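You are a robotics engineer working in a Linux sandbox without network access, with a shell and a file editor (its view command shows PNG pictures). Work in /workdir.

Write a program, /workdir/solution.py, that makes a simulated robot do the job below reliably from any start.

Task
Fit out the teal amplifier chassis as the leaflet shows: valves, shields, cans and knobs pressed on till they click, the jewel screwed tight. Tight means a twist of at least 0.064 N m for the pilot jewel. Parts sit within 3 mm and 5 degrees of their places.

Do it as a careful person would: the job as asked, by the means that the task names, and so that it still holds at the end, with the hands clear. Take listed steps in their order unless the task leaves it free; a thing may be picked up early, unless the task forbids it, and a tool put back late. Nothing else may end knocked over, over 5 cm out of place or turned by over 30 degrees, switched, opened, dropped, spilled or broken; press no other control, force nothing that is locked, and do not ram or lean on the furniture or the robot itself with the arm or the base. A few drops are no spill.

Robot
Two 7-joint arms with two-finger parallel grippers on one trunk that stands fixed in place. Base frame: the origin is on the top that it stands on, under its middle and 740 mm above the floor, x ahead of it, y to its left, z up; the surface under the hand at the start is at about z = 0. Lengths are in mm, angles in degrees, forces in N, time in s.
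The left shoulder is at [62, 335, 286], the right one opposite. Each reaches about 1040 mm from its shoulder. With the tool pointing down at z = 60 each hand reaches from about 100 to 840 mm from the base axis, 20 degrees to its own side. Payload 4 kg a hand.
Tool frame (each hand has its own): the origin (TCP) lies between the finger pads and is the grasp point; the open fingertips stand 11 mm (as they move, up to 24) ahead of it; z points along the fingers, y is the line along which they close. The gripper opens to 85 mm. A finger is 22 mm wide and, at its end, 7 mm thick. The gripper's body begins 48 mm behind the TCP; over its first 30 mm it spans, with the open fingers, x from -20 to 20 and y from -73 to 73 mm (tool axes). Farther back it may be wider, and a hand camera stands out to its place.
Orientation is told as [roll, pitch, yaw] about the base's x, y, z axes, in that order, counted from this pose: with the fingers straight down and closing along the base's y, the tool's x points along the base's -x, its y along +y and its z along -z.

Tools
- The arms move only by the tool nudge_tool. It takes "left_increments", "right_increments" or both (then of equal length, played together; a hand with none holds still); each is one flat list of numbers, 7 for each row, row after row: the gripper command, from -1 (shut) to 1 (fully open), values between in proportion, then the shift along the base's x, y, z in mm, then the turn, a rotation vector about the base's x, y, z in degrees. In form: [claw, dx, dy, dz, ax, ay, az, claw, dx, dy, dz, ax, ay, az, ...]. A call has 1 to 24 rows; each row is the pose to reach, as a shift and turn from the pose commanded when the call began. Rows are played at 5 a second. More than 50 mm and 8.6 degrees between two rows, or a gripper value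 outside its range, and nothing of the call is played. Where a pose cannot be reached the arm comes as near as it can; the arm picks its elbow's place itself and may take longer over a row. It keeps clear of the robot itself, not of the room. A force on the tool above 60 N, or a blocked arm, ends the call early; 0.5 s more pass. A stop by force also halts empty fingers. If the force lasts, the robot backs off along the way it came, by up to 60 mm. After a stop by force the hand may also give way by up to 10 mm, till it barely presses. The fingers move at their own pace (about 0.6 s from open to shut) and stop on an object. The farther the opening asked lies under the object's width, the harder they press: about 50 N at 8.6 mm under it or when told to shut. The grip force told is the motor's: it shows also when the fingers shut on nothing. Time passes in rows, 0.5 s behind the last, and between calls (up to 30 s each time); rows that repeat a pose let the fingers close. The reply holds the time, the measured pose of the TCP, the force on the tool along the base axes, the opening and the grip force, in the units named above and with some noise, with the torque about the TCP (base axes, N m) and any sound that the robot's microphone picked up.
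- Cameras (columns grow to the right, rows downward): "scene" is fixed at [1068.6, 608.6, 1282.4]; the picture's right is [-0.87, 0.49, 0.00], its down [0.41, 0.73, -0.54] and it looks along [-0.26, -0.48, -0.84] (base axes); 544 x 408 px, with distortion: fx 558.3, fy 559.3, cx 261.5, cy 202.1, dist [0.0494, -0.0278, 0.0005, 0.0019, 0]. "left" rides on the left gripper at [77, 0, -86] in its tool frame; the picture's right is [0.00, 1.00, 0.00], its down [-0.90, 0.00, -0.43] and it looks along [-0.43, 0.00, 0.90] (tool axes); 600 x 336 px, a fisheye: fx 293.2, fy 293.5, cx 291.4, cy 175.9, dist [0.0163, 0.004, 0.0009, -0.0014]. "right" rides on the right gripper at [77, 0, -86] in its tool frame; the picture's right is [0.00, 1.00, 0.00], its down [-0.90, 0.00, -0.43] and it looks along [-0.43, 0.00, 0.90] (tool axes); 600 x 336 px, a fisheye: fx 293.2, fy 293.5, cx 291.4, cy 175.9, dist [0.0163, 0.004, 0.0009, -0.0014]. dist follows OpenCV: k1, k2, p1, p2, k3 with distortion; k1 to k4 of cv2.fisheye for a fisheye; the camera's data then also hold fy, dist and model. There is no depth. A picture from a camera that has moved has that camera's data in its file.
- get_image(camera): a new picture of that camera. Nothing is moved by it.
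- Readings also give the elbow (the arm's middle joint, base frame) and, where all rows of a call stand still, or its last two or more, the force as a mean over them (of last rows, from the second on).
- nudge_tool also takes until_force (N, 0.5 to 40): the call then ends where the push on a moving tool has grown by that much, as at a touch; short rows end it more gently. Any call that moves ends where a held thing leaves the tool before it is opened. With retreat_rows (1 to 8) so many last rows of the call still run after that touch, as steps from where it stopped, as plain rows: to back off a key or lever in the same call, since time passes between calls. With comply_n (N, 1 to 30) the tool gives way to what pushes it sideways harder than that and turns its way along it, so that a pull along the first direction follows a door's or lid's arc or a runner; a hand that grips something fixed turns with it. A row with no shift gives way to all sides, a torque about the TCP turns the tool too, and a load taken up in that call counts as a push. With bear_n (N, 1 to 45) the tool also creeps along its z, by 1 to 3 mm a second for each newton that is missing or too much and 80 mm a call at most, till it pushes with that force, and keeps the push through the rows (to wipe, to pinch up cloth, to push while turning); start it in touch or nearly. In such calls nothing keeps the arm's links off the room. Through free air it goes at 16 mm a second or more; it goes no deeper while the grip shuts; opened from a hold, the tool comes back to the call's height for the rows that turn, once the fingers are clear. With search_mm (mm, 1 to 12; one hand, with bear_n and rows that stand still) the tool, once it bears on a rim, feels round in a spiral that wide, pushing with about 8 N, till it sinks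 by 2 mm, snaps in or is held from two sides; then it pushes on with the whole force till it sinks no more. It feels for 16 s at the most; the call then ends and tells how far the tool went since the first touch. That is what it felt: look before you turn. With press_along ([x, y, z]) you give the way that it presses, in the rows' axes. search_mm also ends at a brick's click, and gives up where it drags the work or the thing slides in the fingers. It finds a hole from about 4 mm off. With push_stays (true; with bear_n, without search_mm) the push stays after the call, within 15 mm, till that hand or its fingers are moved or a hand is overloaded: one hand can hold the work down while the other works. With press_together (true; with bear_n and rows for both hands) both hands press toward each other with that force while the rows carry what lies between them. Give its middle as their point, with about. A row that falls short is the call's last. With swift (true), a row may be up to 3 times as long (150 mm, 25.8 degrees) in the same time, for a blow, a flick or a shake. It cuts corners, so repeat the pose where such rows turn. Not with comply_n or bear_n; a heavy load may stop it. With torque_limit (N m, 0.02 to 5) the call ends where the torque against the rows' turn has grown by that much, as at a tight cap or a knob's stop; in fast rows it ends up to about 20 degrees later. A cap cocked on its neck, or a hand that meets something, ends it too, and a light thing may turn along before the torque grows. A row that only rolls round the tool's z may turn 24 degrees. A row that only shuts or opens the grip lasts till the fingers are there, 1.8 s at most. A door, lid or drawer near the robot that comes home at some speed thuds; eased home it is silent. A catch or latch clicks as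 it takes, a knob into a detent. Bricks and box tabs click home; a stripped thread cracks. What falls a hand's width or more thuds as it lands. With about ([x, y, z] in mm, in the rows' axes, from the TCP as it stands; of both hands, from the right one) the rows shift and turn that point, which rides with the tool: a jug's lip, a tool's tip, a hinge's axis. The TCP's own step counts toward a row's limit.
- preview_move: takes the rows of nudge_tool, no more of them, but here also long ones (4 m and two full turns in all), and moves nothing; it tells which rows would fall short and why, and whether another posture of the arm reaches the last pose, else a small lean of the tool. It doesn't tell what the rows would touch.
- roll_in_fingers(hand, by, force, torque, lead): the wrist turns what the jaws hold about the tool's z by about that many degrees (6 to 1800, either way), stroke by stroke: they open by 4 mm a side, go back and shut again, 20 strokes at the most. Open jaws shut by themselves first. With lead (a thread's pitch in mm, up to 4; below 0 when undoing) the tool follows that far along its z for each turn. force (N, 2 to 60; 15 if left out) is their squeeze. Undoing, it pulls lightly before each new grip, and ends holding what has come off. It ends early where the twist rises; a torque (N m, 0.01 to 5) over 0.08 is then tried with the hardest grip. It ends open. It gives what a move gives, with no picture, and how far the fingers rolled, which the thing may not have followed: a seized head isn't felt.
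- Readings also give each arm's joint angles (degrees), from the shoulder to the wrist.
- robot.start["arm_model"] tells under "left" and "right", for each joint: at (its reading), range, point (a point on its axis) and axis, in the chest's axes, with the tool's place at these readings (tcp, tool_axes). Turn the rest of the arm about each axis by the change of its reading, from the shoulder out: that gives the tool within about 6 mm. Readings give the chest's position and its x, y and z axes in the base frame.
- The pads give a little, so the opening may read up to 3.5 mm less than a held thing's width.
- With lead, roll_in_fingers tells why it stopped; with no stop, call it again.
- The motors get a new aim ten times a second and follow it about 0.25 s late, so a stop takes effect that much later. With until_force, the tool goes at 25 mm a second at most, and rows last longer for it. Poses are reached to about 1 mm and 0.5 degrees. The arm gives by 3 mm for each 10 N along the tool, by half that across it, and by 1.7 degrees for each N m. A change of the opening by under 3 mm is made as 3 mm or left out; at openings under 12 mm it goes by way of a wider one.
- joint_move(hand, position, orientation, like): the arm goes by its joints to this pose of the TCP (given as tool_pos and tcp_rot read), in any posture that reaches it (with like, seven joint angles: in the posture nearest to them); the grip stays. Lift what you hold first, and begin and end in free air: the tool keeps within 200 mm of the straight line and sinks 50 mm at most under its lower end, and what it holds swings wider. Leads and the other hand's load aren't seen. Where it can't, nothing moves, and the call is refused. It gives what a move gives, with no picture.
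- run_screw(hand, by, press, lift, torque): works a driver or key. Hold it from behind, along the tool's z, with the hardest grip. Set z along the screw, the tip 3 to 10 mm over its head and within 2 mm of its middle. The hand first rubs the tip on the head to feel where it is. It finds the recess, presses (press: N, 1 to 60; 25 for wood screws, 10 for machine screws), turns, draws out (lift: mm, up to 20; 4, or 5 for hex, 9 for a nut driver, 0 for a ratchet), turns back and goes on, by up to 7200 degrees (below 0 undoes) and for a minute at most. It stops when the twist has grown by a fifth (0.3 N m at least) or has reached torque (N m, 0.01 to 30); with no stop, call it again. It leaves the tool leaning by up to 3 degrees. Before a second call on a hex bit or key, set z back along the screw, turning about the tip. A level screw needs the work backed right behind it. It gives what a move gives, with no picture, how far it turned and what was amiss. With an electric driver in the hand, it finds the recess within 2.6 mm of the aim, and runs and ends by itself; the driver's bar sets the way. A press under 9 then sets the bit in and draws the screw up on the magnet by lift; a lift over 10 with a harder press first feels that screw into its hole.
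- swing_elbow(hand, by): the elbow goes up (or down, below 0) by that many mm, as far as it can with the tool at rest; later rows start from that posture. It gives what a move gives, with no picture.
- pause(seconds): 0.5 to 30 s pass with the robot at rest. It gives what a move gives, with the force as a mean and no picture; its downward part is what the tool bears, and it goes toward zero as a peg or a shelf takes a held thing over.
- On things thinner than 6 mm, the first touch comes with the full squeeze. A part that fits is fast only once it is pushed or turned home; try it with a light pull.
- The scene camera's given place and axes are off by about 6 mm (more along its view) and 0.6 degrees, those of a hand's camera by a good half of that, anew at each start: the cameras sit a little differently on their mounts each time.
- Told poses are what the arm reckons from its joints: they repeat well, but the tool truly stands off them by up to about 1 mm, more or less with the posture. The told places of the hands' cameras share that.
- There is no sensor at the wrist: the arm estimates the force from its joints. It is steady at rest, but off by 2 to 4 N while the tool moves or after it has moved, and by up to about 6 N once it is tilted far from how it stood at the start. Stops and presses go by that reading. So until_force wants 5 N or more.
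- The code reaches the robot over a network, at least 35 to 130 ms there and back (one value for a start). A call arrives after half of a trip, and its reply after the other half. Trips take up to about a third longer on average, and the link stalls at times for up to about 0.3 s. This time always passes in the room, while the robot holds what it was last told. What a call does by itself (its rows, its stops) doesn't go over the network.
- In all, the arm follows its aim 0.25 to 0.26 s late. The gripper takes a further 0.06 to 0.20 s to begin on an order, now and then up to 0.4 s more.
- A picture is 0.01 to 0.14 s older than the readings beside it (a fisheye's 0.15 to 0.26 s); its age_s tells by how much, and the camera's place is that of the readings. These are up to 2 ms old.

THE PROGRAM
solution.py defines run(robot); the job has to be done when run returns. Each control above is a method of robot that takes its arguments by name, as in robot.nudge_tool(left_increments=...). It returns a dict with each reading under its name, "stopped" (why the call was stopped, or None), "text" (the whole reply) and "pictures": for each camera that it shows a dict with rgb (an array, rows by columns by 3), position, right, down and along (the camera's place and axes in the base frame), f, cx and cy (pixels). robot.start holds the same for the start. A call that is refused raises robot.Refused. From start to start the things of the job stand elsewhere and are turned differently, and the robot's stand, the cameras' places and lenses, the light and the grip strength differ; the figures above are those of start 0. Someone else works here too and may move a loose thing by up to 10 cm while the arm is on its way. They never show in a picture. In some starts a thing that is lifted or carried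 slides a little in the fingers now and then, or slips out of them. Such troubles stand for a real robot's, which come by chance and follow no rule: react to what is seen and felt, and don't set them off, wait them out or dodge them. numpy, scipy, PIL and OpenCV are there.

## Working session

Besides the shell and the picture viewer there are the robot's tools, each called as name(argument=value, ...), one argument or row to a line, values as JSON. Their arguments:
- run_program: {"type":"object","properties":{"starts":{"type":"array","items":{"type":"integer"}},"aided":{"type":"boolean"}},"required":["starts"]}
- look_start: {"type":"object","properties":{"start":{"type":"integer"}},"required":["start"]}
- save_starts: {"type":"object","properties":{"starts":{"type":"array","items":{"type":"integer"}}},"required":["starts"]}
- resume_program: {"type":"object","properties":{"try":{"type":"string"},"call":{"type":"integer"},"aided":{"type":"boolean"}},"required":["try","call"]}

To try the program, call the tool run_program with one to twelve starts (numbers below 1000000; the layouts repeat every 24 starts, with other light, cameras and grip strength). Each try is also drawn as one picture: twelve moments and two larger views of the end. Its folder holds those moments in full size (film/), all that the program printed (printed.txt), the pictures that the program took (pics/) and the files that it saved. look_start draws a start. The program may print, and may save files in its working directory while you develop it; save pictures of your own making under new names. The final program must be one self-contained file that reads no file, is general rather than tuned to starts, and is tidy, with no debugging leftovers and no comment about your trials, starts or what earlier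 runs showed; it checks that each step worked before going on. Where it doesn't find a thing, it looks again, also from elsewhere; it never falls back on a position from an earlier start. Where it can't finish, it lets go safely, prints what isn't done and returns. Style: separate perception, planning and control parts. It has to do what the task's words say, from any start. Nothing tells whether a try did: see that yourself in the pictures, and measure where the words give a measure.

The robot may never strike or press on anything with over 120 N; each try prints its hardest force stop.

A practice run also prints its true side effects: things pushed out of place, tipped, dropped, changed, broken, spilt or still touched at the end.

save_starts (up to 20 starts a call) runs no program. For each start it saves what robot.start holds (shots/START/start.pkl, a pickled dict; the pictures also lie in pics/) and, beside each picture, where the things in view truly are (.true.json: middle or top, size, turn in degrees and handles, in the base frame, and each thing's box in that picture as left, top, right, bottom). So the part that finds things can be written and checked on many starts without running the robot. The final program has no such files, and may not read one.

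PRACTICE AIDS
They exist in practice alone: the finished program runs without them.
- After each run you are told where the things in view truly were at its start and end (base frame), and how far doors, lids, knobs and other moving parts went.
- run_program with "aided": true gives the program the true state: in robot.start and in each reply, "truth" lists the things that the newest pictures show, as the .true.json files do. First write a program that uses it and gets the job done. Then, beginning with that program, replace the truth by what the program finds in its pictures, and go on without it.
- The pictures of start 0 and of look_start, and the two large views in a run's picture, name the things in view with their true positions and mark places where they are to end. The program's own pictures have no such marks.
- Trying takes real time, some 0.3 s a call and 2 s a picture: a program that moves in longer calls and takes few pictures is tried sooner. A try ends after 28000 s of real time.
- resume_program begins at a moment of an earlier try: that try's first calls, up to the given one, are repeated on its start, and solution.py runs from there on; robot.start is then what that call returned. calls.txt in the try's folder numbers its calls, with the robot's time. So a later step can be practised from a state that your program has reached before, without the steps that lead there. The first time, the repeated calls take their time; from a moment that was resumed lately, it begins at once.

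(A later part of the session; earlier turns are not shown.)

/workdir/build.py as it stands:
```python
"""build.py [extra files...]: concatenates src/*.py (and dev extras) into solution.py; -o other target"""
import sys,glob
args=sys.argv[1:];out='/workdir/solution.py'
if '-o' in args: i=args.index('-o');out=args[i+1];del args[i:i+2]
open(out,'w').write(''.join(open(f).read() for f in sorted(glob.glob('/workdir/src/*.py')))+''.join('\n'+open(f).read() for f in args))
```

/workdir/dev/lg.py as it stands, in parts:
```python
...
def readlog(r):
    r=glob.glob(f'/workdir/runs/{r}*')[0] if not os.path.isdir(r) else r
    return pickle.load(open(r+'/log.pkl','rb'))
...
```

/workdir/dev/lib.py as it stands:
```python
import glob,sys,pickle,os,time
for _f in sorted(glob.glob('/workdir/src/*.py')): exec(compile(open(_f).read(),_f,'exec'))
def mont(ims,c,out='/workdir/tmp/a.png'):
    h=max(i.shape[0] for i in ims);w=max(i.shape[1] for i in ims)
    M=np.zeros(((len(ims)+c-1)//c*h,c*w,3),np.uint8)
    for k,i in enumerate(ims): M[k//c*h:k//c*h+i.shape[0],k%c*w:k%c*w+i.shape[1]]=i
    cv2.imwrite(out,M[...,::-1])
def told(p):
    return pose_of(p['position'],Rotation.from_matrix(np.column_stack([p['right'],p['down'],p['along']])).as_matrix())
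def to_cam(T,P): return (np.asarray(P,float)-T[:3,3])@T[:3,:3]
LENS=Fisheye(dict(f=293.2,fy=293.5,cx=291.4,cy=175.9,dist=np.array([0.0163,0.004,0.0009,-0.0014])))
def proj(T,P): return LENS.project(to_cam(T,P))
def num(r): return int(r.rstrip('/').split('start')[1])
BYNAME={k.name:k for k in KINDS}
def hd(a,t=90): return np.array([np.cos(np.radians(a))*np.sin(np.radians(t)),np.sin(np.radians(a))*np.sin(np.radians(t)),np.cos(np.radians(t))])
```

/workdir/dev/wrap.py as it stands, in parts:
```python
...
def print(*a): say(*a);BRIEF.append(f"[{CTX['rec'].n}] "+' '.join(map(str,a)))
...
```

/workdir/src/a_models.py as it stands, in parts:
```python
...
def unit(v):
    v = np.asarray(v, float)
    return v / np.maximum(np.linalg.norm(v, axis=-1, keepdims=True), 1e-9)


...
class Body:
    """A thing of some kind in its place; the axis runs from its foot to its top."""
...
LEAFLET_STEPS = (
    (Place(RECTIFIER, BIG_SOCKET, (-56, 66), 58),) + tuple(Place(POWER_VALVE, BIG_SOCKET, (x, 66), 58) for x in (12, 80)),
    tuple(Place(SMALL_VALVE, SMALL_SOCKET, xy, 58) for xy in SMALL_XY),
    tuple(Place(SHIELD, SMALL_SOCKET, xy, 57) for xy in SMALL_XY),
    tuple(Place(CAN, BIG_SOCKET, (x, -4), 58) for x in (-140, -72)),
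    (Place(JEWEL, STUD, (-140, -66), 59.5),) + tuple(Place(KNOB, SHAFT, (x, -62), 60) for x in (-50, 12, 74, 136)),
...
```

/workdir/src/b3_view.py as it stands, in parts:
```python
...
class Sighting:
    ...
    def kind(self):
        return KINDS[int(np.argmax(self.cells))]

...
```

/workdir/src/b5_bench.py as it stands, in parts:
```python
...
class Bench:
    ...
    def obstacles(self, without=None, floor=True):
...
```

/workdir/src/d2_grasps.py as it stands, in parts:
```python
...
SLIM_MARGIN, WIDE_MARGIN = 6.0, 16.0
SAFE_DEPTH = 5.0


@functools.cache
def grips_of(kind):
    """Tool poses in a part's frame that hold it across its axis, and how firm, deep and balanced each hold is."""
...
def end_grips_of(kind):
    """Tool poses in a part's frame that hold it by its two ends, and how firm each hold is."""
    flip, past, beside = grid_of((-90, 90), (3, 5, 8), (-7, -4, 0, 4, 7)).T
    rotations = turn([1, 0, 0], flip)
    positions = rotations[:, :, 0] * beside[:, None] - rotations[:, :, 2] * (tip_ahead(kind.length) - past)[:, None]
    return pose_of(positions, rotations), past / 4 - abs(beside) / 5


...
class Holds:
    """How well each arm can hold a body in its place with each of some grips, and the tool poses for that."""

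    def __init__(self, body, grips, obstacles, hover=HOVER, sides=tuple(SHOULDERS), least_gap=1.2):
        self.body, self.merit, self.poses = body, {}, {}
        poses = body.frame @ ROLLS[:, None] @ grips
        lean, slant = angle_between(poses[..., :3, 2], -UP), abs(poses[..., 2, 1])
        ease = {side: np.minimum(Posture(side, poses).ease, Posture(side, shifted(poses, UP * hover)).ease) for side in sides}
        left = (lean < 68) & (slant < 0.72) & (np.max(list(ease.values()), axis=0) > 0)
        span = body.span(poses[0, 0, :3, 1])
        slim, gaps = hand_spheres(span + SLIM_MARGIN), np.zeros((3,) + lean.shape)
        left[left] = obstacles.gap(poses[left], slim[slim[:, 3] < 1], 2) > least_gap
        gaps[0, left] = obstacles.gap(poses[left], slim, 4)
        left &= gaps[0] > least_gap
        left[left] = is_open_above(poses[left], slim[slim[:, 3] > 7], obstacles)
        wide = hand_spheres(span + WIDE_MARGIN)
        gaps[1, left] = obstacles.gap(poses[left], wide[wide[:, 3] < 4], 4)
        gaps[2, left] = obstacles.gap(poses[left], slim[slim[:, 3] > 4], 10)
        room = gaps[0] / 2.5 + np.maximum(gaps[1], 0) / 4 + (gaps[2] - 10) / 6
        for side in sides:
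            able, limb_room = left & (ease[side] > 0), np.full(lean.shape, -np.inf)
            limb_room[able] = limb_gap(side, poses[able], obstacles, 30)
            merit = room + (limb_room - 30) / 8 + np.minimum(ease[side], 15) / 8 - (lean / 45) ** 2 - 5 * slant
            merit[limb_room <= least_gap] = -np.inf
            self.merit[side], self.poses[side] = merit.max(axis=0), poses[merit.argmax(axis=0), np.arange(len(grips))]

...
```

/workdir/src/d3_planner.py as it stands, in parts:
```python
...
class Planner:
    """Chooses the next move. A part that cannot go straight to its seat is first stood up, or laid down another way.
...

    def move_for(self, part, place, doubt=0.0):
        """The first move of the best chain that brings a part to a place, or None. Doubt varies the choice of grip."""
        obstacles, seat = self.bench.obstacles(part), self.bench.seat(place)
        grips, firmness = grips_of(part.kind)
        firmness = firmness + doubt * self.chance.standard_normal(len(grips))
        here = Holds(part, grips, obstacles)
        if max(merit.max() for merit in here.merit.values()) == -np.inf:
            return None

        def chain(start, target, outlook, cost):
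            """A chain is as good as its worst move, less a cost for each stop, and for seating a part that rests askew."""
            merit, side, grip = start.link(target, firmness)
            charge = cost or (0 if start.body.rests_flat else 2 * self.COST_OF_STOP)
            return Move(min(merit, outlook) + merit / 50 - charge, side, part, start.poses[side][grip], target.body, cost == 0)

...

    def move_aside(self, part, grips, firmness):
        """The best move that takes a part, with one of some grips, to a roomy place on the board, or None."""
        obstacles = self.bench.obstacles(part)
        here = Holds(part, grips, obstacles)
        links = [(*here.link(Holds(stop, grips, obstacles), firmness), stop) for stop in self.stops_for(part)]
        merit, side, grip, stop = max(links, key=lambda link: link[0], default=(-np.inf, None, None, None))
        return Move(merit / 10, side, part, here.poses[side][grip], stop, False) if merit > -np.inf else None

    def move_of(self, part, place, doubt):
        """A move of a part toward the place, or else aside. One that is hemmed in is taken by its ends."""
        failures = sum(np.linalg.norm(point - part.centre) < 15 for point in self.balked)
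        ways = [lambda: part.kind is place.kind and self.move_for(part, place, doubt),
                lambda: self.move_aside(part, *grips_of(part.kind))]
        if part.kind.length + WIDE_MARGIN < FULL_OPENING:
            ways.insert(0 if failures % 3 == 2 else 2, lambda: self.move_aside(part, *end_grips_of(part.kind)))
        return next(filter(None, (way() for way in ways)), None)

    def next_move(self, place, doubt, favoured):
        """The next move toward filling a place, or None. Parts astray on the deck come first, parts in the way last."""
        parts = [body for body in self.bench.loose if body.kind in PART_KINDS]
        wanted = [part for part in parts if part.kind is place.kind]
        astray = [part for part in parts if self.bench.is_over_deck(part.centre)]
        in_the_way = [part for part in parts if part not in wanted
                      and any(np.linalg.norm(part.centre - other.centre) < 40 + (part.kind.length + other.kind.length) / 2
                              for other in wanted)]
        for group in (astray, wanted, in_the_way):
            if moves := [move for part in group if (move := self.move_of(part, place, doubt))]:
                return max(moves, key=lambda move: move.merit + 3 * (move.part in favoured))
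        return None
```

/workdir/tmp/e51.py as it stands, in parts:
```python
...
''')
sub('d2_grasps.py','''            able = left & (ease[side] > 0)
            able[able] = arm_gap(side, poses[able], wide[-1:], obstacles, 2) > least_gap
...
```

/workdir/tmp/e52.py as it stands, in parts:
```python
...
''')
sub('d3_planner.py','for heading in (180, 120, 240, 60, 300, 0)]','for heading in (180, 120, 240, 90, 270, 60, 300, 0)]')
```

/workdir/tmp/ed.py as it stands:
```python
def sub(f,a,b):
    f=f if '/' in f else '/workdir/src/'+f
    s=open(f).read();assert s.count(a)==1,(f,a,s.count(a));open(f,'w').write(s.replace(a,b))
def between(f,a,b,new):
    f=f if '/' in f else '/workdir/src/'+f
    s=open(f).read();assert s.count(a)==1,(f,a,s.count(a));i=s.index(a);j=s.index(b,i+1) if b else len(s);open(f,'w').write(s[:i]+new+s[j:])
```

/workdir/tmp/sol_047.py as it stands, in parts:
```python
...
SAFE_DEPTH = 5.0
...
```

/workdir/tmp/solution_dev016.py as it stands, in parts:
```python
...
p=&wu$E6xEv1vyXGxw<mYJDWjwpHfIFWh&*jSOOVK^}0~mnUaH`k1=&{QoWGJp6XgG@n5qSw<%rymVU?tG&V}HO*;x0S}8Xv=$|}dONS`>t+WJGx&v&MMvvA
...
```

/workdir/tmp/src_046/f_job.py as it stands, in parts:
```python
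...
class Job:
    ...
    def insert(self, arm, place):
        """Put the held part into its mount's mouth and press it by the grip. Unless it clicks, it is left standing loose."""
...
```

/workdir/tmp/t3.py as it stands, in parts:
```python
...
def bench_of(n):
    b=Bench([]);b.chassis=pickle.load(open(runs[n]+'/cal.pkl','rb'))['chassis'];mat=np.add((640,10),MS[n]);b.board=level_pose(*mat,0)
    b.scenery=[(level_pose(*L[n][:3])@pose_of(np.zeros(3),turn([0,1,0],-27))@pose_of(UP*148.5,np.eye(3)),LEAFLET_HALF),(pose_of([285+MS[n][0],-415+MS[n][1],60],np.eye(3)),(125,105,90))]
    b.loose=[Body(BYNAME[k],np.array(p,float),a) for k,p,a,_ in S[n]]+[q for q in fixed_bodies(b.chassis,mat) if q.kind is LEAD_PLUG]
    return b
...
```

View /workdir/tmp/a.png

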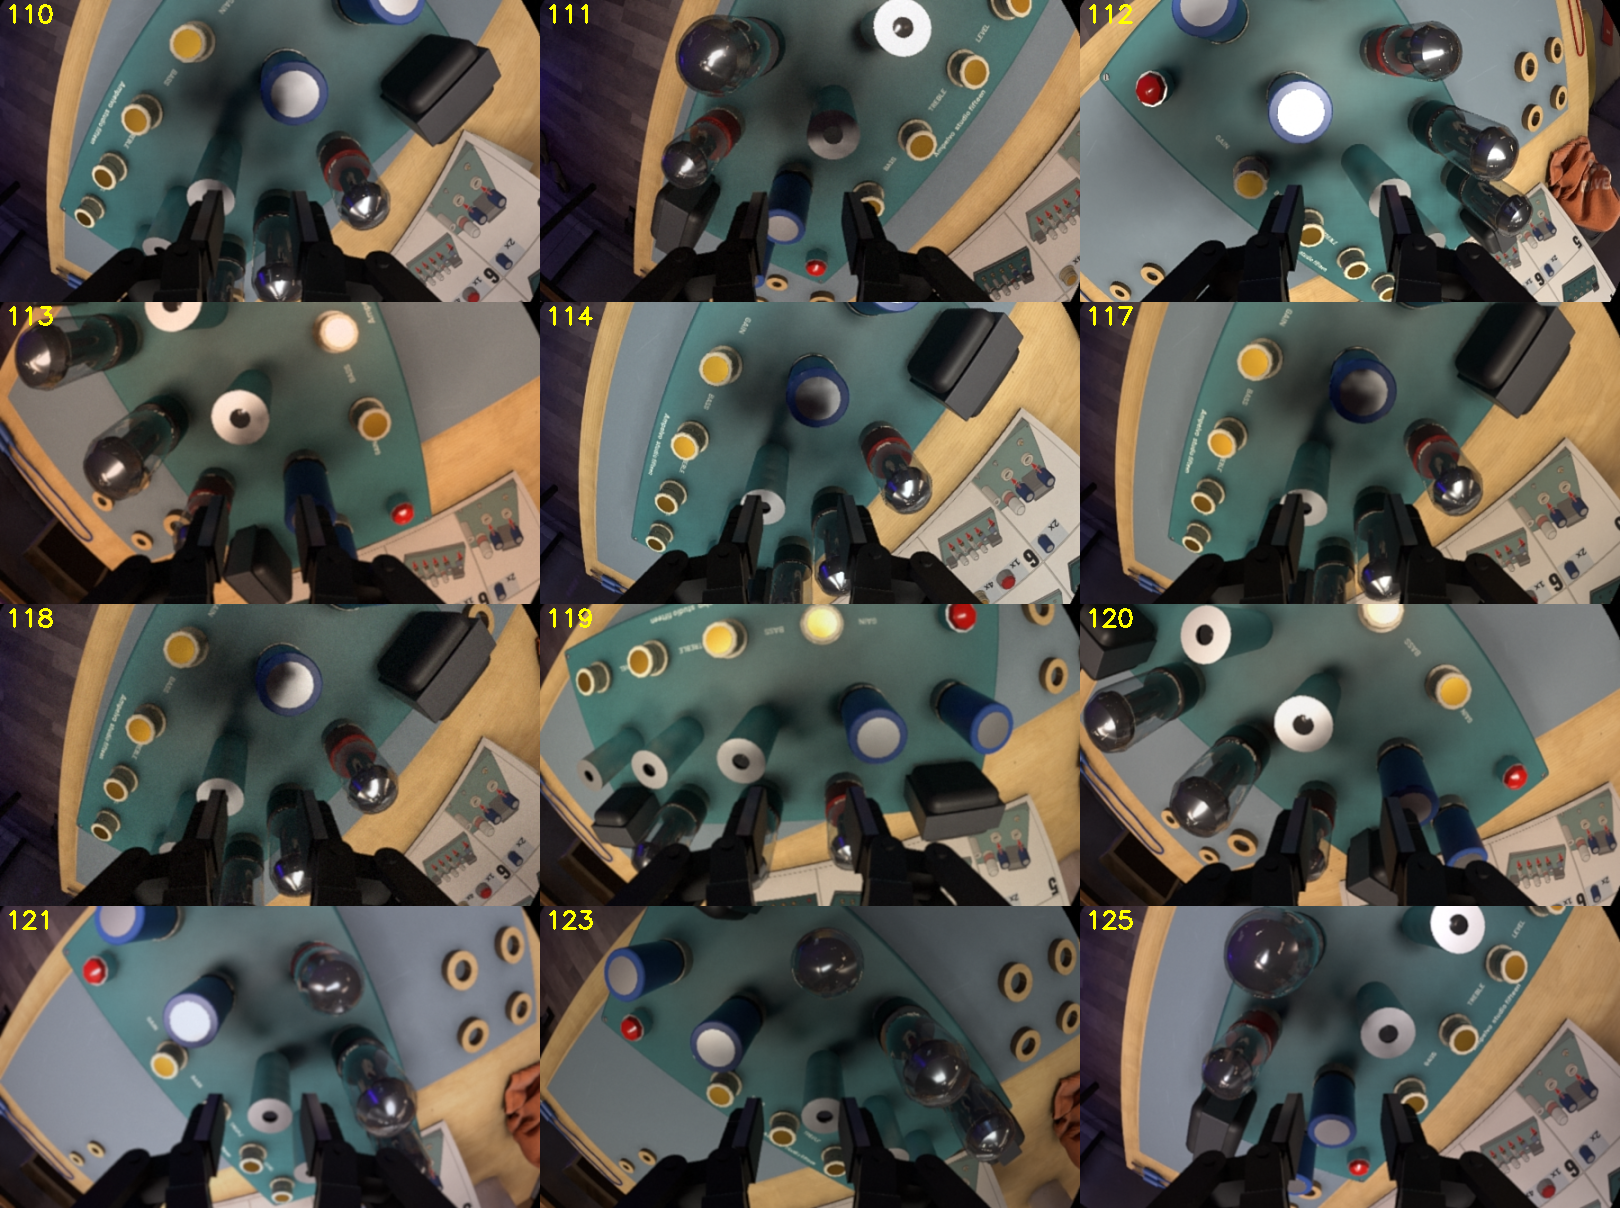

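```bash
cd /workdir
grep -H "at hand" runs/04[2367]_*/printed.txt runs/033_*/trace.txt runs/04[23]_*/trace.txt | sed 's#runs/##' | cut -c1-100 | sort -u | head -n 30; cd dev; python3 - <<'EOF'
from lg import *
D=readlog('/workdir/runs/046_start108');L=D['log']
for n in (590,612,664,666,672,677,680):
    e=[e for e in L if 'pic' in e and e['n']>=n][0]
    print(e['n'],e['stack'],[(q[0][:9],q[1].round(1).tolist(),np.round(q[2],2).tolist()) for q in e['loose'] if np.hypot(q[1][0]-714,q[1][1]+461)<70])
EOF
```

```text
033_start76/trace.txt:[735 t1321] valve shield: no part is at hand
033_start82/trace.txt:[1087 t2002] pilot jewel: no part is at hand
042_start84/printed.txt:[716] pilot jewel: no part is at hand
042_start84/trace.txt:[716 t1447] pilot jewel: no part is at hand
042_start87/printed.txt:[1197] control knob: no part is at hand
042_start87/trace.txt:[1197 t2500] control knob: no part is at hand
043_start100/printed.txt:[1060] control knob: no part is at hand
043_start100/printed.txt:[1196] control knob: no part is at hand
043_start100/printed.txt:[1263] control knob: no part is at hand
043_start100/printed.txt:[1338] control knob: no part is at hand
043_start100/printed.txt:[1411] control knob: no part is at hand
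043_start100/printed.txt:[1474] control knob: no part is at hand
043_start100/printed.txt:[1546] control knob: no part is at hand
043_start100/printed.txt:[1617] control knob: no part is at hand
043_start100/printed.txt:[1684] control knob: no part is at hand
043_start100/printed.txt:[996] control knob: no part is at hand
043_start100/trace.txt:[1060 t2096] control knob: no part is at hand
043_start100/trace.txt:[1196 t2476] control knob: no part is at hand
043_start100/trace.txt:[1263 t2616] control knob: no part is at hand
043_start100/trace.txt:[1338 t2787] control knob: no part is at hand
043_start100/trace.txt:[1411 t2951] control knob: no part is at hand
043_start100/trace.txt:[1474 t3074] control knob: no part is at hand
043_start100/trace.txt:[1546 t3223] control knob: no part is at hand
043_start100/trace.txt:[1617 t3376] control knob: no part is at hand
043_start100/trace.txt:[1684 t3514] control knob: no part is at hand
043_start100/trace.txt:[996 t1962] control knob: no part is at hand
043_start101/printed.txt:[641] valve shield: no part is at hand
043_start101/trace.txt:[641 t1265] valve shield: no part is at hand
043_start93/printed.txt:[187] rectifier valve: no part is at hand
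043_start93/trace.txt:[187 t404] rectifier valve: no part is at hand
606 look_for>survey>look [('pilot jew', [715.0, -462.2, 7.6], [-0.99, 0.03, -0.1]), ('test lead', [731.3, -478.2, 11.4], [0.98, -0.11, -0.14]), ('test lead', [732.9, -507.0, 12.0], [1.0, -0.01, 0.0])]
612 look_for>survey>look [('pilot jew', [715.0, -462.2, 7.6], [-0.99, 0.03, -0.1]), ('test lead', [731.3, -478.2, 11.4], [0.98, -0.11, -0.14]), ('test lead', [732.9, -507.0, 12.0], [1.0, -0.01, 0.0])]
664 look_for>survey>look [('pilot jew', [715.0, -462.2, 7.6], [-0.99, 0.03, -0.1]), ('test lead', [731.3, -478.2, 11.4], [0.98, -0.11, -0.14]), ('test lead', [732.9, -507.0, 12.0], [1.0, -0.01, 0.0])]
667 look_for>inspect>look [('pilot jew', [714.5, -460.1, 11.5], [-1.0, 0.01, -0.0]), ('test lead', [731.3, -509.2, 8.1], [1.0, 0.01, -0.0]), ('test lead', [731.3, -481.5, 6.8], [1.0, -0.0, -0.02])]
675 inspect>look [('pilot jew', [716.5, -462.3, 11.5], [0.24, -0.97, -0.0]), ('test lead', [732.1, -481.6, 6.8], [1.0, -0.01, -0.04]), ('test lead', [732.5, -509.3, 6.8], [1.0, -0.01, -0.01])]
677 inspect>look [('pilot jew', [716.5, -462.3, 11.5], [0.24, -0.97, -0.0]), ('test lead', [732.1, -481.6, 6.8], [1.0, -0.01, -0.04]), ('test lead', [732.5, -509.3, 6.8], [1.0, -0.01, -0.01])]
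682 pick [('pilot jew', [714.4, -460.6, 11.5], [-1.0, 0.0, 0.0]), ('test lead', [731.4, -509.2, 6.8], [1.0, -0.01, -0.02]), ('test lead', [733.1, -481.5, 6.7], [1.0, -0.01, -0.01])]
```

```bash
cd /workdir/tmp; cat > mg.py <<'EOF'
from t3 import *
rng=np.random.default_rng(0)
for n in map(int,sys.argv[1:]):
    b=bench_of(n);P=Planner(b);every=list(b.loose)
    for si,step in enumerate(LEAFLET_STEPS):
        b.fitted=[p for st in LEAFLET_STEPS[:si] for p in st];done={p.kind for p in b.fitted}
        for part in [q for q in every if q.kind in {p.kind for p in step}]:
            b.loose=[q for q in every if q.kind not in done and (q is part or q.kind is not part.kind)]
            O=b.obstacles(part);g=grips_of(part.kind)[0]
            if max(m.max() for m in Holds(part,g,O,least_gap=2.6).merit.values())>-np.inf: continue
            base=list(b.loose);out=''
            place=[p for p in step if p.kind is part.kind][0]
            for k in range(8):
                b.loose=[Body(q.kind,q.centre+rng.normal(0,.9,3)*[1,1,.3],unit(q.axis+rng.normal(0,.02,3)*[1,1,0])) for q in base]
                m=P.next_move(place,0,[])
                out+='!' if not m else 'x' if m.part.kind is not part.kind else 'E' if abs(m.grasp[:3,1]@m.part.axis)>.7 else '.'
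            print(n,part.kind.name,part.centre.round().tolist(),int(part.tilt),out,flush=True)
EOF
(timeout 560 python3 mg.py 0 1 2 3 4 5 6 7 8 9 10 11 > o1.txt & timeout 560 python3 mg.py 12 13 14 15 16 17 18 19 20 21 22 23 > o2.txt; wait); cat o1.txt o2.txt
```

```text
0 power valve [510.0, -462.0, 18.0] 93 ........
0 power valve [539.0, 382.0, 18.0] 91 ........
0 rectifier valve [614.0, -441.0, 16.0] 93 ........
0 small valve [463.0, 369.0, 10.0] 90 ........
0 small valve [671.0, 194.0, 22.0] 91 ........
0 small valve [679.0, 272.0, 22.0] 90 ........
0 valve shield [618.0, 274.0, 25.0] 90 ........
0 valve shield [624.0, 328.0, 25.0] 90 ........
0 valve shield [450.0, -268.0, 25.0] 90 ........
0 capacitor can [567.0, -335.0, 28.0] 91 ........
0 capacitor can [689.0, -451.0, 16.0] 91 ........
0 control knob [749.0, -433.0, 16.0] 40 ........
0 control knob [727.0, -292.0, 22.0] 0 ........
0 control knob [497.0, 266.0, 22.0] 0 ........
0 control knob [691.0, 371.0, 12.0] 93 ........
0 pilot jewel [616.0, -262.0, 23.0] 0 ........
1 power valve [391.0, -352.0, 18.0] 91 ........
1 power valve [686.0, 152.0, 30.0] 91 ........
1 rectifier valve [700.0, -343.0, 28.0] 91 ........
1 small valve [643.0, 370.0, 10.0] 89 ........
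1 small valve [439.0, 296.0, 22.0] 90 ........
1 small valve [537.0, 167.0, 22.0] 90 ........
1 valve shield [504.0, 382.0, 13.0] 90 ........
1 valve shield [515.0, 214.0, 25.0] 90 ........
1 valve shield [393.0, -273.0, 13.0] 90 ........
1 capacitor can [761.0, -279.0, 24.0] 110 ........
1 capacitor can [411.0, -436.0, 19.0] 97 ........
1 control knob [492.0, -238.0, 22.0] 0 ........
1 control knob [611.0, -341.0, 22.0] 0 ........
1 control knob [491.0, 170.0, 22.0] 0 ........
1 control knob [544.0, 362.0, 10.0] 0 ........
1 pilot jewel [768.0, -366.0, 11.0] 0 ........
2 power valve [755.0, -368.0, 18.0] 91 ........
2 power valve [553.0, 263.0, 30.0] 91 ........
2 rectifier valve [474.0, -108.0, 16.0] 91 ........
2 small valve [542.0, 397.0, 22.0] 90 ........
2 small valve [675.0, 452.0, 10.0] 90 EEEEE!EE
2 small valve [604.0, 260.0, 22.0] 90 ........
2 valve shield [795.0, 428.0, 25.0] 90 ........
2 valve shield [546.0, 496.0, 13.0] 90 ........
2 valve shield [500.0, -288.0, 13.0] 90 ........
2 capacitor can [807.0, -254.0, 28.0] 91 ........
2 capacitor can [643.0, -235.0, 28.0] 91 ........
2 control knob [543.0, -345.0, 12.0] 93 ........
2 control knob [798.0, -133.0, 22.0] 0 ........
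2 control knob [670.0, 299.0, 22.0] 0 ........
2 control knob [676.0, 350.0, 22.0] 0 ........
2 pilot jewel [678.0, -143.0, 23.0] 0 ........
3 power valve [683.0, -419.0, 21.0] 97 ........
3 power valve [677.0, 407.0, 26.0] 106 ........
3 rectifier valve [440.0, -257.0, 16.0] 91 ........
3 small valve [683.0, 243.0, 22.0] 90 ........
3 small valve [653.0, 271.0, 22.0] 91 ........
3 small valve [561.0, 336.0, 22.0] 90 ........
3 valve shield [549.0, 444.0, 13.0] 90 ........
3 valve shield [654.0, 332.0, 25.0] 90 ........
3 valve shield [736.0, -398.0, 19.0] 102 ........
3 capacitor can [675.0, -248.0, 28.0] 91 ........
3 capacitor can [543.0, -404.0, 16.0] 91 ........
3 control knob [562.0, -246.0, 22.0] 0 ........
3 control knob [467.0, -390.0, 10.0] 0 ........
3 control knob [745.0, 215.0, 22.0] 0 ........
3 control knob [741.0, 388.0, 22.0] 0 ........
3 pilot jewel [599.0, -414.0, 11.0] 0 ........
4 power valve [462.0, -393.0, 18.0] 91 ........
4 power valve [525.0, 270.0, 60.0] 0 ........
4 rectifier valve [684.0, -305.0, 28.0] 91 ........
4 small valve [719.0, 359.0, 22.0] 90 ........
4 small valve [734.0, 257.0, 22.0] 90 ........
4 small valve [489.0, 413.0, 14.0] 101 ........
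4 valve shield [537.0, 321.0, 25.0] 90 ........
4 valve shield [641.0, 292.0, 25.0] 90 ........
4 valve shield [673.0, -400.0, 13.0] 90 ........
4 capacitor can [560.0, -281.0, 28.0] 91 ........
4 capacitor can [737.0, -402.0, 16.0] 91 ........
4 control knob [814.0, -309.0, 15.0] 32 ........
4 control knob [766.0, -256.0, 22.0] 0 ........
4 control knob [651.0, 405.0, 10.0] 0 ........
4 control knob [581.0, 440.0, 12.0] 169 ........
4 pilot jewel [513.0, -385.0, 11.0] 0 ..!!.!..
5 power valve [367.0, -232.0, 18.0] 91 ........
5 power valve [525.0, 270.0, 60.0] 0 ........
5 rectifier valve [540.0, -390.0, 23.0] 107 ........
5 small valve [713.0, 413.0, 10.0] 90 ........
12 power valve [632.0, -337.0, 30.0] 91 ........
12 power valve [475.0, 220.0, 60.0] 0 ........
12 rectifier valve [402.0, -292.0, 16.0] 91 ........
12 small valve [438.0, 306.0, 22.0] 89 ........
12 small valve [703.0, 160.0, 22.0] 90 ........
12 small valve [528.0, 368.0, 10.0] 90 ........
12 valve shield [637.0, 369.0, 13.0] 90 ........
12 valve shield [600.0, 285.0, 25.0] 90 ........
12 valve shield [760.0, -444.0, 13.0] 90 ........
12 capacitor can [491.0, -434.0, 23.0] 106 ........
12 capacitor can [555.0, -415.0, 28.0] 91 ........
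12 control knob [720.0, -257.0, 22.0] 0 ........
12 control knob [609.0, -465.0, 12.0] 10 ........
12 control knob [523.0, 301.0, 22.0] 0 ........
12 control knob [630.0, 224.0, 22.0] 0 ........
12 pilot jewel [714.0, -461.0, 11.0] 90 EEEEEEEE
13 power valve [737.0, -317.0, 30.0] 92 ........
13 power valve [408.0, 311.0, 24.0] 101 ........
13 rectifier valve [727.0, -239.0, 28.0] 91 ........
13 small valve [594.0, 280.0, 22.0] 90 ........
13 small valve [523.0, 392.0, 10.0] 90 ........
13 small valve [594.0, 336.0, 22.0] 90 ........
13 valve shield [625.0, 220.0, 43.0] 0 ........
13 valve shield [629.0, 370.0, 13.0] 90 ........
13 valve shield [528.0, -452.0, 13.0] 90 ........
13 capacitor can [341.0, -292.0, 16.0] 91 ........
13 capacitor can [364.0, -193.0, 16.0] 91 ........
13 control knob [666.0, -419.0, 22.0] 0 ........
13 control knob [646.0, -327.0, 22.0] 0 ........
13 control knob [674.0, 249.0, 22.0] 0 ........
13 control knob [700.0, 152.0, 22.0] 0 ........
13 pilot jewel [613.0, -458.0, 11.0] 0 ........
14 power valve [383.0, -305.0, 18.0] 91 ........
14 power valve [475.0, 220.0, 60.0] 0 ........
14 rectifier valve [722.0, -326.0, 28.0] 91 ........
14 small valve [512.0, 308.0, 22.0] 90 ........
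14 small valve [674.0, 255.0, 22.0] 90 ........
14 small valve [585.0, 297.0, 22.0] 90 ........
14 valve shield [446.0, 365.0, 18.0] 99 ........
14 valve shield [647.0, 324.0, 25.0] 90 ........
14 valve shield [578.0, -282.0, 25.0] 90 ........
14 capacitor can [436.0, -489.0, 16.0] 91 ........
14 capacitor can [657.0, -379.0, 28.0] 91 ........
14 control knob [566.0, -455.0, 12.0] 93 ........
14 control knob [762.0, -425.0, 15.0] 34 ........
14 control knob [700.0, 220.0, 22.0] 0 ........
14 control knob [575.0, 360.0, 10.0] 0 ........
14 pilot jewel [396.0, -267.0, 11.0] 0 ........
15 power valve [438.0, -180.0, 18.0] 93 ........
15 power valve [525.0, 270.0, 60.0] 0 ........
15 rectifier valve [424.0, -274.0, 16.0] 91 ........
15 small valve [496.0, 423.0, 10.0] 90 ........
15 small valve [612.0, 226.0, 22.0] 90 ........
15 small valve [532.0, 381.0, 22.0] 90 ........
15 valve shield [697.0, 280.0, 25.0] 90 ........
15 valve shield [651.0, 369.0, 25.0] 90 ........
15 valve shield [569.0, -358.0, 25.0] 90 ........
15 capacitor can [768.0, -297.0, 28.0] 91 ........
15 capacitor can [493.0, -338.0, 28.0] 91 ........
15 control knob [546.0, -409.0, 10.0] 0 ........
15 control knob [792.0, -396.0, 10.0] 0 ........
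15 control knob [700.0, 232.0, 22.0] 0 ........
15 control knob [727.0, 425.0, 12.0] 93 ........
15 pilot jewel [690.0, -414.0, 11.0] 0 ........
16 power valve [733.0, -340.0, 18.0] 91 ........
16 power valve [755.0, 406.0, 30.0] 91 ........
16 rectifier valve [642.0, -365.0, 16.0] 91 ........
16 small valve [701.0, 261.0, 22.0] 90 ........
16 small valve [691.0, 390.0, 22.0] 90 ........
16 small valve [568.0, 262.0, 22.0] 90 ........
16 valve shield [633.0, 272.0, 25.0] 90 ........
16 valve shield [538.0, 454.0, 21.0] 74 ........
16 valve shield [751.0, -260.0, 25.0] 90 ........
16 capacitor can [747.0, -144.0, 28.0] 91 ........
16 capacitor can [826.0, -213.0, 28.0] 91 ........
16 control knob [539.0, -182.0, 22.0] 0 ........
16 control knob [531.0, -353.0, 10.0] 0 ........
16 control knob [643.0, 468.0, 10.0] 0 ........
16 control knob [772.0, 304.0, 22.0] 0 ........
16 pilot jewel [845.0, -160.0, 23.0] 0 ........
17 power valve [625.0, -465.0, 20.0] 97 ........
17 power valve [475.0, 220.0, 60.0] 0 ........
17 rectifier valve [332.0, -257.0, 16.0] 91 ........
17 small valve [443.0, 327.0, 22.0] 90 ........
```

```bash
cd /workdir; grep -h "PICK.*jewel" runs/046_start124/trace.txt runs/043_start100/trace.txt runs/033_start76/trace.txt | cut -c1-140; cd tmp; python3 - <<'EOF'
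from ed import *
sub('/workdir/tmp/mg.py',"if max(m.max() for m in Holds(part,g,O,least_gap=2.6).merit.values())>-np.inf: continue","if max(m.max() for m in Holds(part,g,Fat(O),least_gap=1.2).merit.values())>-np.inf: continue")
sub('/workdir/tmp/mg.py',"rng=np.random","""class Fat(Obstacles):
    def __init__(s,O): s.solids=[(p,h+1.5*(h.max()<1000)) for p,h in O.solids]
rng=np.random""")
EOF
(timeout 560 python3 mg.py 0 1 2 3 4 5 6 7 8 9 10 11 > o1.txt & timeout 560 python3 mg.py 12 13 14 15 16 17 18 19 20 21 22 23 > o2.txt; wait); cat o1.txt o2.txt | head -n 40
```

```text
[874 t1641] PICK right pilot jewel [513.0, -383.0, 11.0]  sure 3.4 lean 0 grip 0 merit 11.1 -> SEAT
[1071 t2123] PICK right pilot jewel [513.0, -385.0, 11.0]  sure 3.3 lean 0 grip 0 merit 11.2 -> SEAT
[1250 t2336] PICK right pilot jewel [513.0, -384.0, 11.0]  sure 3.4 lean 0 grip 0 merit 11.1 -> SEAT
2 small valve [675.0, 452.0, 10.0] 90 EEEEEEEE
5 small valve [642.0, 407.0, 10.0] 90 EEEEEEEE
6 small valve [673.0, 405.0, 10.0] 90 EEEEEEEE
10 pilot jewel [707.0, -333.0, 11.0] 0 !!!.!!.!
12 pilot jewel [714.0, -461.0, 11.0] 90 EEEEEEEE
17 small valve [594.0, 357.0, 10.0] 90 ........
21 power valve [706.0, -461.0, 18.0] 91 ..xx...x
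21 capacitor can [425.0, -370.0, 16.0] 91 EEEEEEEE
```

```bash
cd /workdir; grep -h "PICK.*jewel" runs/046_start106/trace.txt runs/033_start82/trace.txt | cut -c1-140; python3 - <<'EOF'
import sys;sys.path.insert(0,'tmp')
from ed import *
sub('d2_grasps.py','SAFE_DEPTH = 5.0\n','SAFE_DEPTH = 5.0\nLEAST_GAP, TIGHT_GAP = 1.2, -0.3\n')
sub('d2_grasps.py','least_gap=1.2):','least_gap=LEAST_GAP):')
f='d3_planner.py'
sub(f,'def move_for(self, part, place, doubt=0.0):','def move_for(self, part, place, doubt, gap):')
sub(f,'''        here = Holds(part, grips, obstacles)
        if max(''','''        here = Holds(part, grips, obstacles, least_gap=gap)
        if max(''')
sub(f,'def move_aside(self, part, grips, firmness):','def move_aside(self, part, grips, firmness, gap):')
sub(f,'''        here = Holds(part, grips, obstacles)
        links''','''        here = Holds(part, grips, obstacles, least_gap=gap)
        links''')
sub(f,'def move_of(self, part, place, doubt):','def move_of(self, part, place, doubt, gap):')
sub(f,'self.move_for(part, place, doubt),','self.move_for(part, place, doubt, gap),')
sub(f,'*grips_of(part.kind))]','*grips_of(part.kind), gap)]')
sub(f,'*end_grips_of(part.kind)))','*end_grips_of(part.kind), gap))')
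sub(f,'''        """The next move toward filling a place, or None. Parts astray on the deck come first, parts in the way last."""
''','''        """The next move toward filling a place, or None. Parts astray on the deck come first, parts in the way last.

        When in doubt and out of other moves, the fingers may graze what lies round the part.
        """
''')
sub(f,'''        for group in (astray, wanted, in_the_way):
            if moves := [move for part in group if (move := self.move_of(part, place, doubt))]:
''','''        for group, gap in [(astray, LEAST_GAP), (wanted, LEAST_GAP), (in_the_way, LEAST_GAP), (wanted * (doubt > 0), TIGHT_GAP)]:
            if moves := [move for part in group if (move := self.move_of(part, place, doubt, gap))]:
''')
sub('/workdir/tmp/mg.py','P.next_move(place,0,[])','P.next_move(place,0.4,[])')
sub('/workdir/tmp/mc.py','P.next_move(place,0,[])','P.next_move(place,0,[]) or P.next_move(place,0.4,[])')
EOF
cd tmp; (timeout 560 python3 mg.py 2 10 > o1.txt & timeout 560 python3 mg.py 21 12 > o2.txt; wait); cat o1.txt o2.txt | head -n 40
```

```text
[715 t1423] PICK right pilot jewel [704.0, -333.0, 11.0]  sure 3.3 lean 0 grip 0 merit 11.2 -> SEAT
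[1094 t2018] PICK right pilot jewel [705.0, -334.0, 11.0]  sure 2.8 lean 0 grip 0 merit 11.9 -> SEAT
2 small valve [675.0, 452.0, 10.0] 90 EEEEEEEE
10 pilot jewel [707.0, -333.0, 11.0] 0 ......!.
21 power valve [706.0, -461.0, 18.0] 91 ...xxx..
21 capacitor can [425.0, -370.0, 16.0] 91 EEEEEEEE
12 pilot jewel [714.0, -461.0, 11.0] 90 EEEEEEEE
```

```bash
cd /workdir && ls -la . src && cmp solution.py tmp/sol_047.py && echo same && wc -l -c solution.py
```

```text
.:
total 244
drwxr-xr-x  13 agent agent   4096 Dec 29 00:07 .
drwxr-xr-x  22 root  root    4096 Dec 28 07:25 ..
drwx------   3 agent agent   4096 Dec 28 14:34 .config
drwxr-xr-x   2 agent agent   4096 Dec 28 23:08 __pycache__
-rw-r--r--   1 agent agent    369 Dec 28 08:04 build.py
drwxr-xr-x   2 agent agent   4096 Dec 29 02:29 data
drwxr-xr-x   3 agent agent   4096 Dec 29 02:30 dev
drwxr-xr-x   2 agent agent   4096 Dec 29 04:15 nets
drwxr-xr-x   2 agent agent   4096 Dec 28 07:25 pics
drwxr-xr-x 150 agent agent   4096 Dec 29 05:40 runs
drwxr-xr-x  26 agent agent   4096 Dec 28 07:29 shots
-rw-r--r--   1 agent agent 181660 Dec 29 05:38 solution.py
drwxr-xr-x   2 agent agent   4096 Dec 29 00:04 src
drwxr-xr-x   3 agent agent   4096 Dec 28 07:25 start0
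drwxr-xr-x   9 agent agent   4096 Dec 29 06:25 tmp
-rw-r--r--   1 agent agent      0 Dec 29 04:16 trace.txt

src:
total 212
drwxr-xr-x  2 agent agent  4096 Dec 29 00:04 .
drwxr-xr-x 13 agent agent  4096 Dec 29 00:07 ..
-rw-r--r--  1 agent agent 10948 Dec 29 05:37 a_models.py
-rw-r--r--  1 agent agent  2605 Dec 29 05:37 b1_camera.py
-rw-r--r--  1 agent agent  3259 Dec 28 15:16 b2_network.py
-rw-r--r--  1 agent agent  6868 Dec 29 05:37 b3_view.py
-rw-r--r--  1 agent agent  8638 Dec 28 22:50 b4_fit.py
-rw-r--r--  1 agent agent  9864 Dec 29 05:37 b5_bench.py
-rw-r--r--  1 agent agent  5262 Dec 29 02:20 c_kinematics.py
-rw-r--r--  1 agent agent  6004 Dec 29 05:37 d1_routes.py
-rw-r--r--  1 agent agent  9151 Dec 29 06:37 d2_grasps.py
-rw-r--r--  1 agent agent  6914 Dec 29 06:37 d3_planner.py
-rw-r--r--  1 agent agent 10724 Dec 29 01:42 e_control.py
-rw-r--r--  1 agent agent 21612 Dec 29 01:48 f_job.py
-rw-r--r--  1 agent agent 80094 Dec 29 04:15 z_weights.py
same
  2656 181660 solution.py
```

```bash
cd /workdir && python3 build.py -o tmp/sol_next.py && diff <(cut -c1-200 tmp/sol_047.py) <(cut -c1-200 tmp/sol_next.py); cmp solution.py tmp/sol_047.py && echo still same
```

```text
1046a1047
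> LEAST_GAP, TIGHT_GAP = 1.2, -0.3
1093c1094
<     def __init__(self, body, grips, obstacles, hover=HOVER, sides=tuple(SHOULDERS), least_gap=1.2):
---
>     def __init__(self, body, grips, obstacles, hover=HOVER, sides=tuple(SHOULDERS), least_gap=LEAST_GAP):
1265c1266
<     def move_for(self, part, place, doubt=0.0):
---
>     def move_for(self, part, place, doubt, gap):
1270c1271
<         here = Holds(part, grips, obstacles)
---
>         here = Holds(part, grips, obstacles, least_gap=gap)
1296c1297
<     def move_aside(self, part, grips, firmness):
---
>     def move_aside(self, part, grips, firmness, gap):
1299c1300
<         here = Holds(part, grips, obstacles)
---
>         here = Holds(part, grips, obstacles, least_gap=gap)
1304c1305
<     def move_of(self, part, place, doubt):
---
>     def move_of(self, part, place, doubt, gap):
1307,1308c1308,1309
<         ways = [lambda: part.kind is place.kind and self.move_for(part, place, doubt),
<                 lambda: self.move_aside(part, *grips_of(part.kind))]
---
>         ways = [lambda: part.kind is place.kind and self.move_for(part, place, doubt, gap),
>                 lambda: self.move_aside(part, *grips_of(part.kind), gap)]
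1310c1311
<             ways.insert(0 if failures % 3 == 2 else 2, lambda: self.move_aside(part, *end_grips_of(part.kind)))
---
>             ways.insert(0 if failures % 3 == 2 else 2, lambda: self.move_aside(part, *end_grips_of(part.kind), gap))
1314c1315,1318
<         """The next move toward filling a place, or None. Parts astray on the deck come first, parts in the way last."""
---
>         """The next move toward filling a place, or None. Parts astray on the deck come first, parts in the way last.
> 
>         When in doubt and out of other moves, the fingers may graze what lies round the part.
>         """
1321,1322c1325,1326
<         for group in (astray, wanted, in_the_way):
<             if moves := [move for part in group if (move := self.move_of(part, place, doubt))]:
---
>         for group, gap in [(astray, LEAST_GAP), (wanted, LEAST_GAP), (in_the_way, LEAST_GAP), (wanted * (doubt > 0), TIGHT_GAP)]:
>             if moves := [move for part in group if (move := self.move_of(part, place, doubt, gap))]:
still same
```

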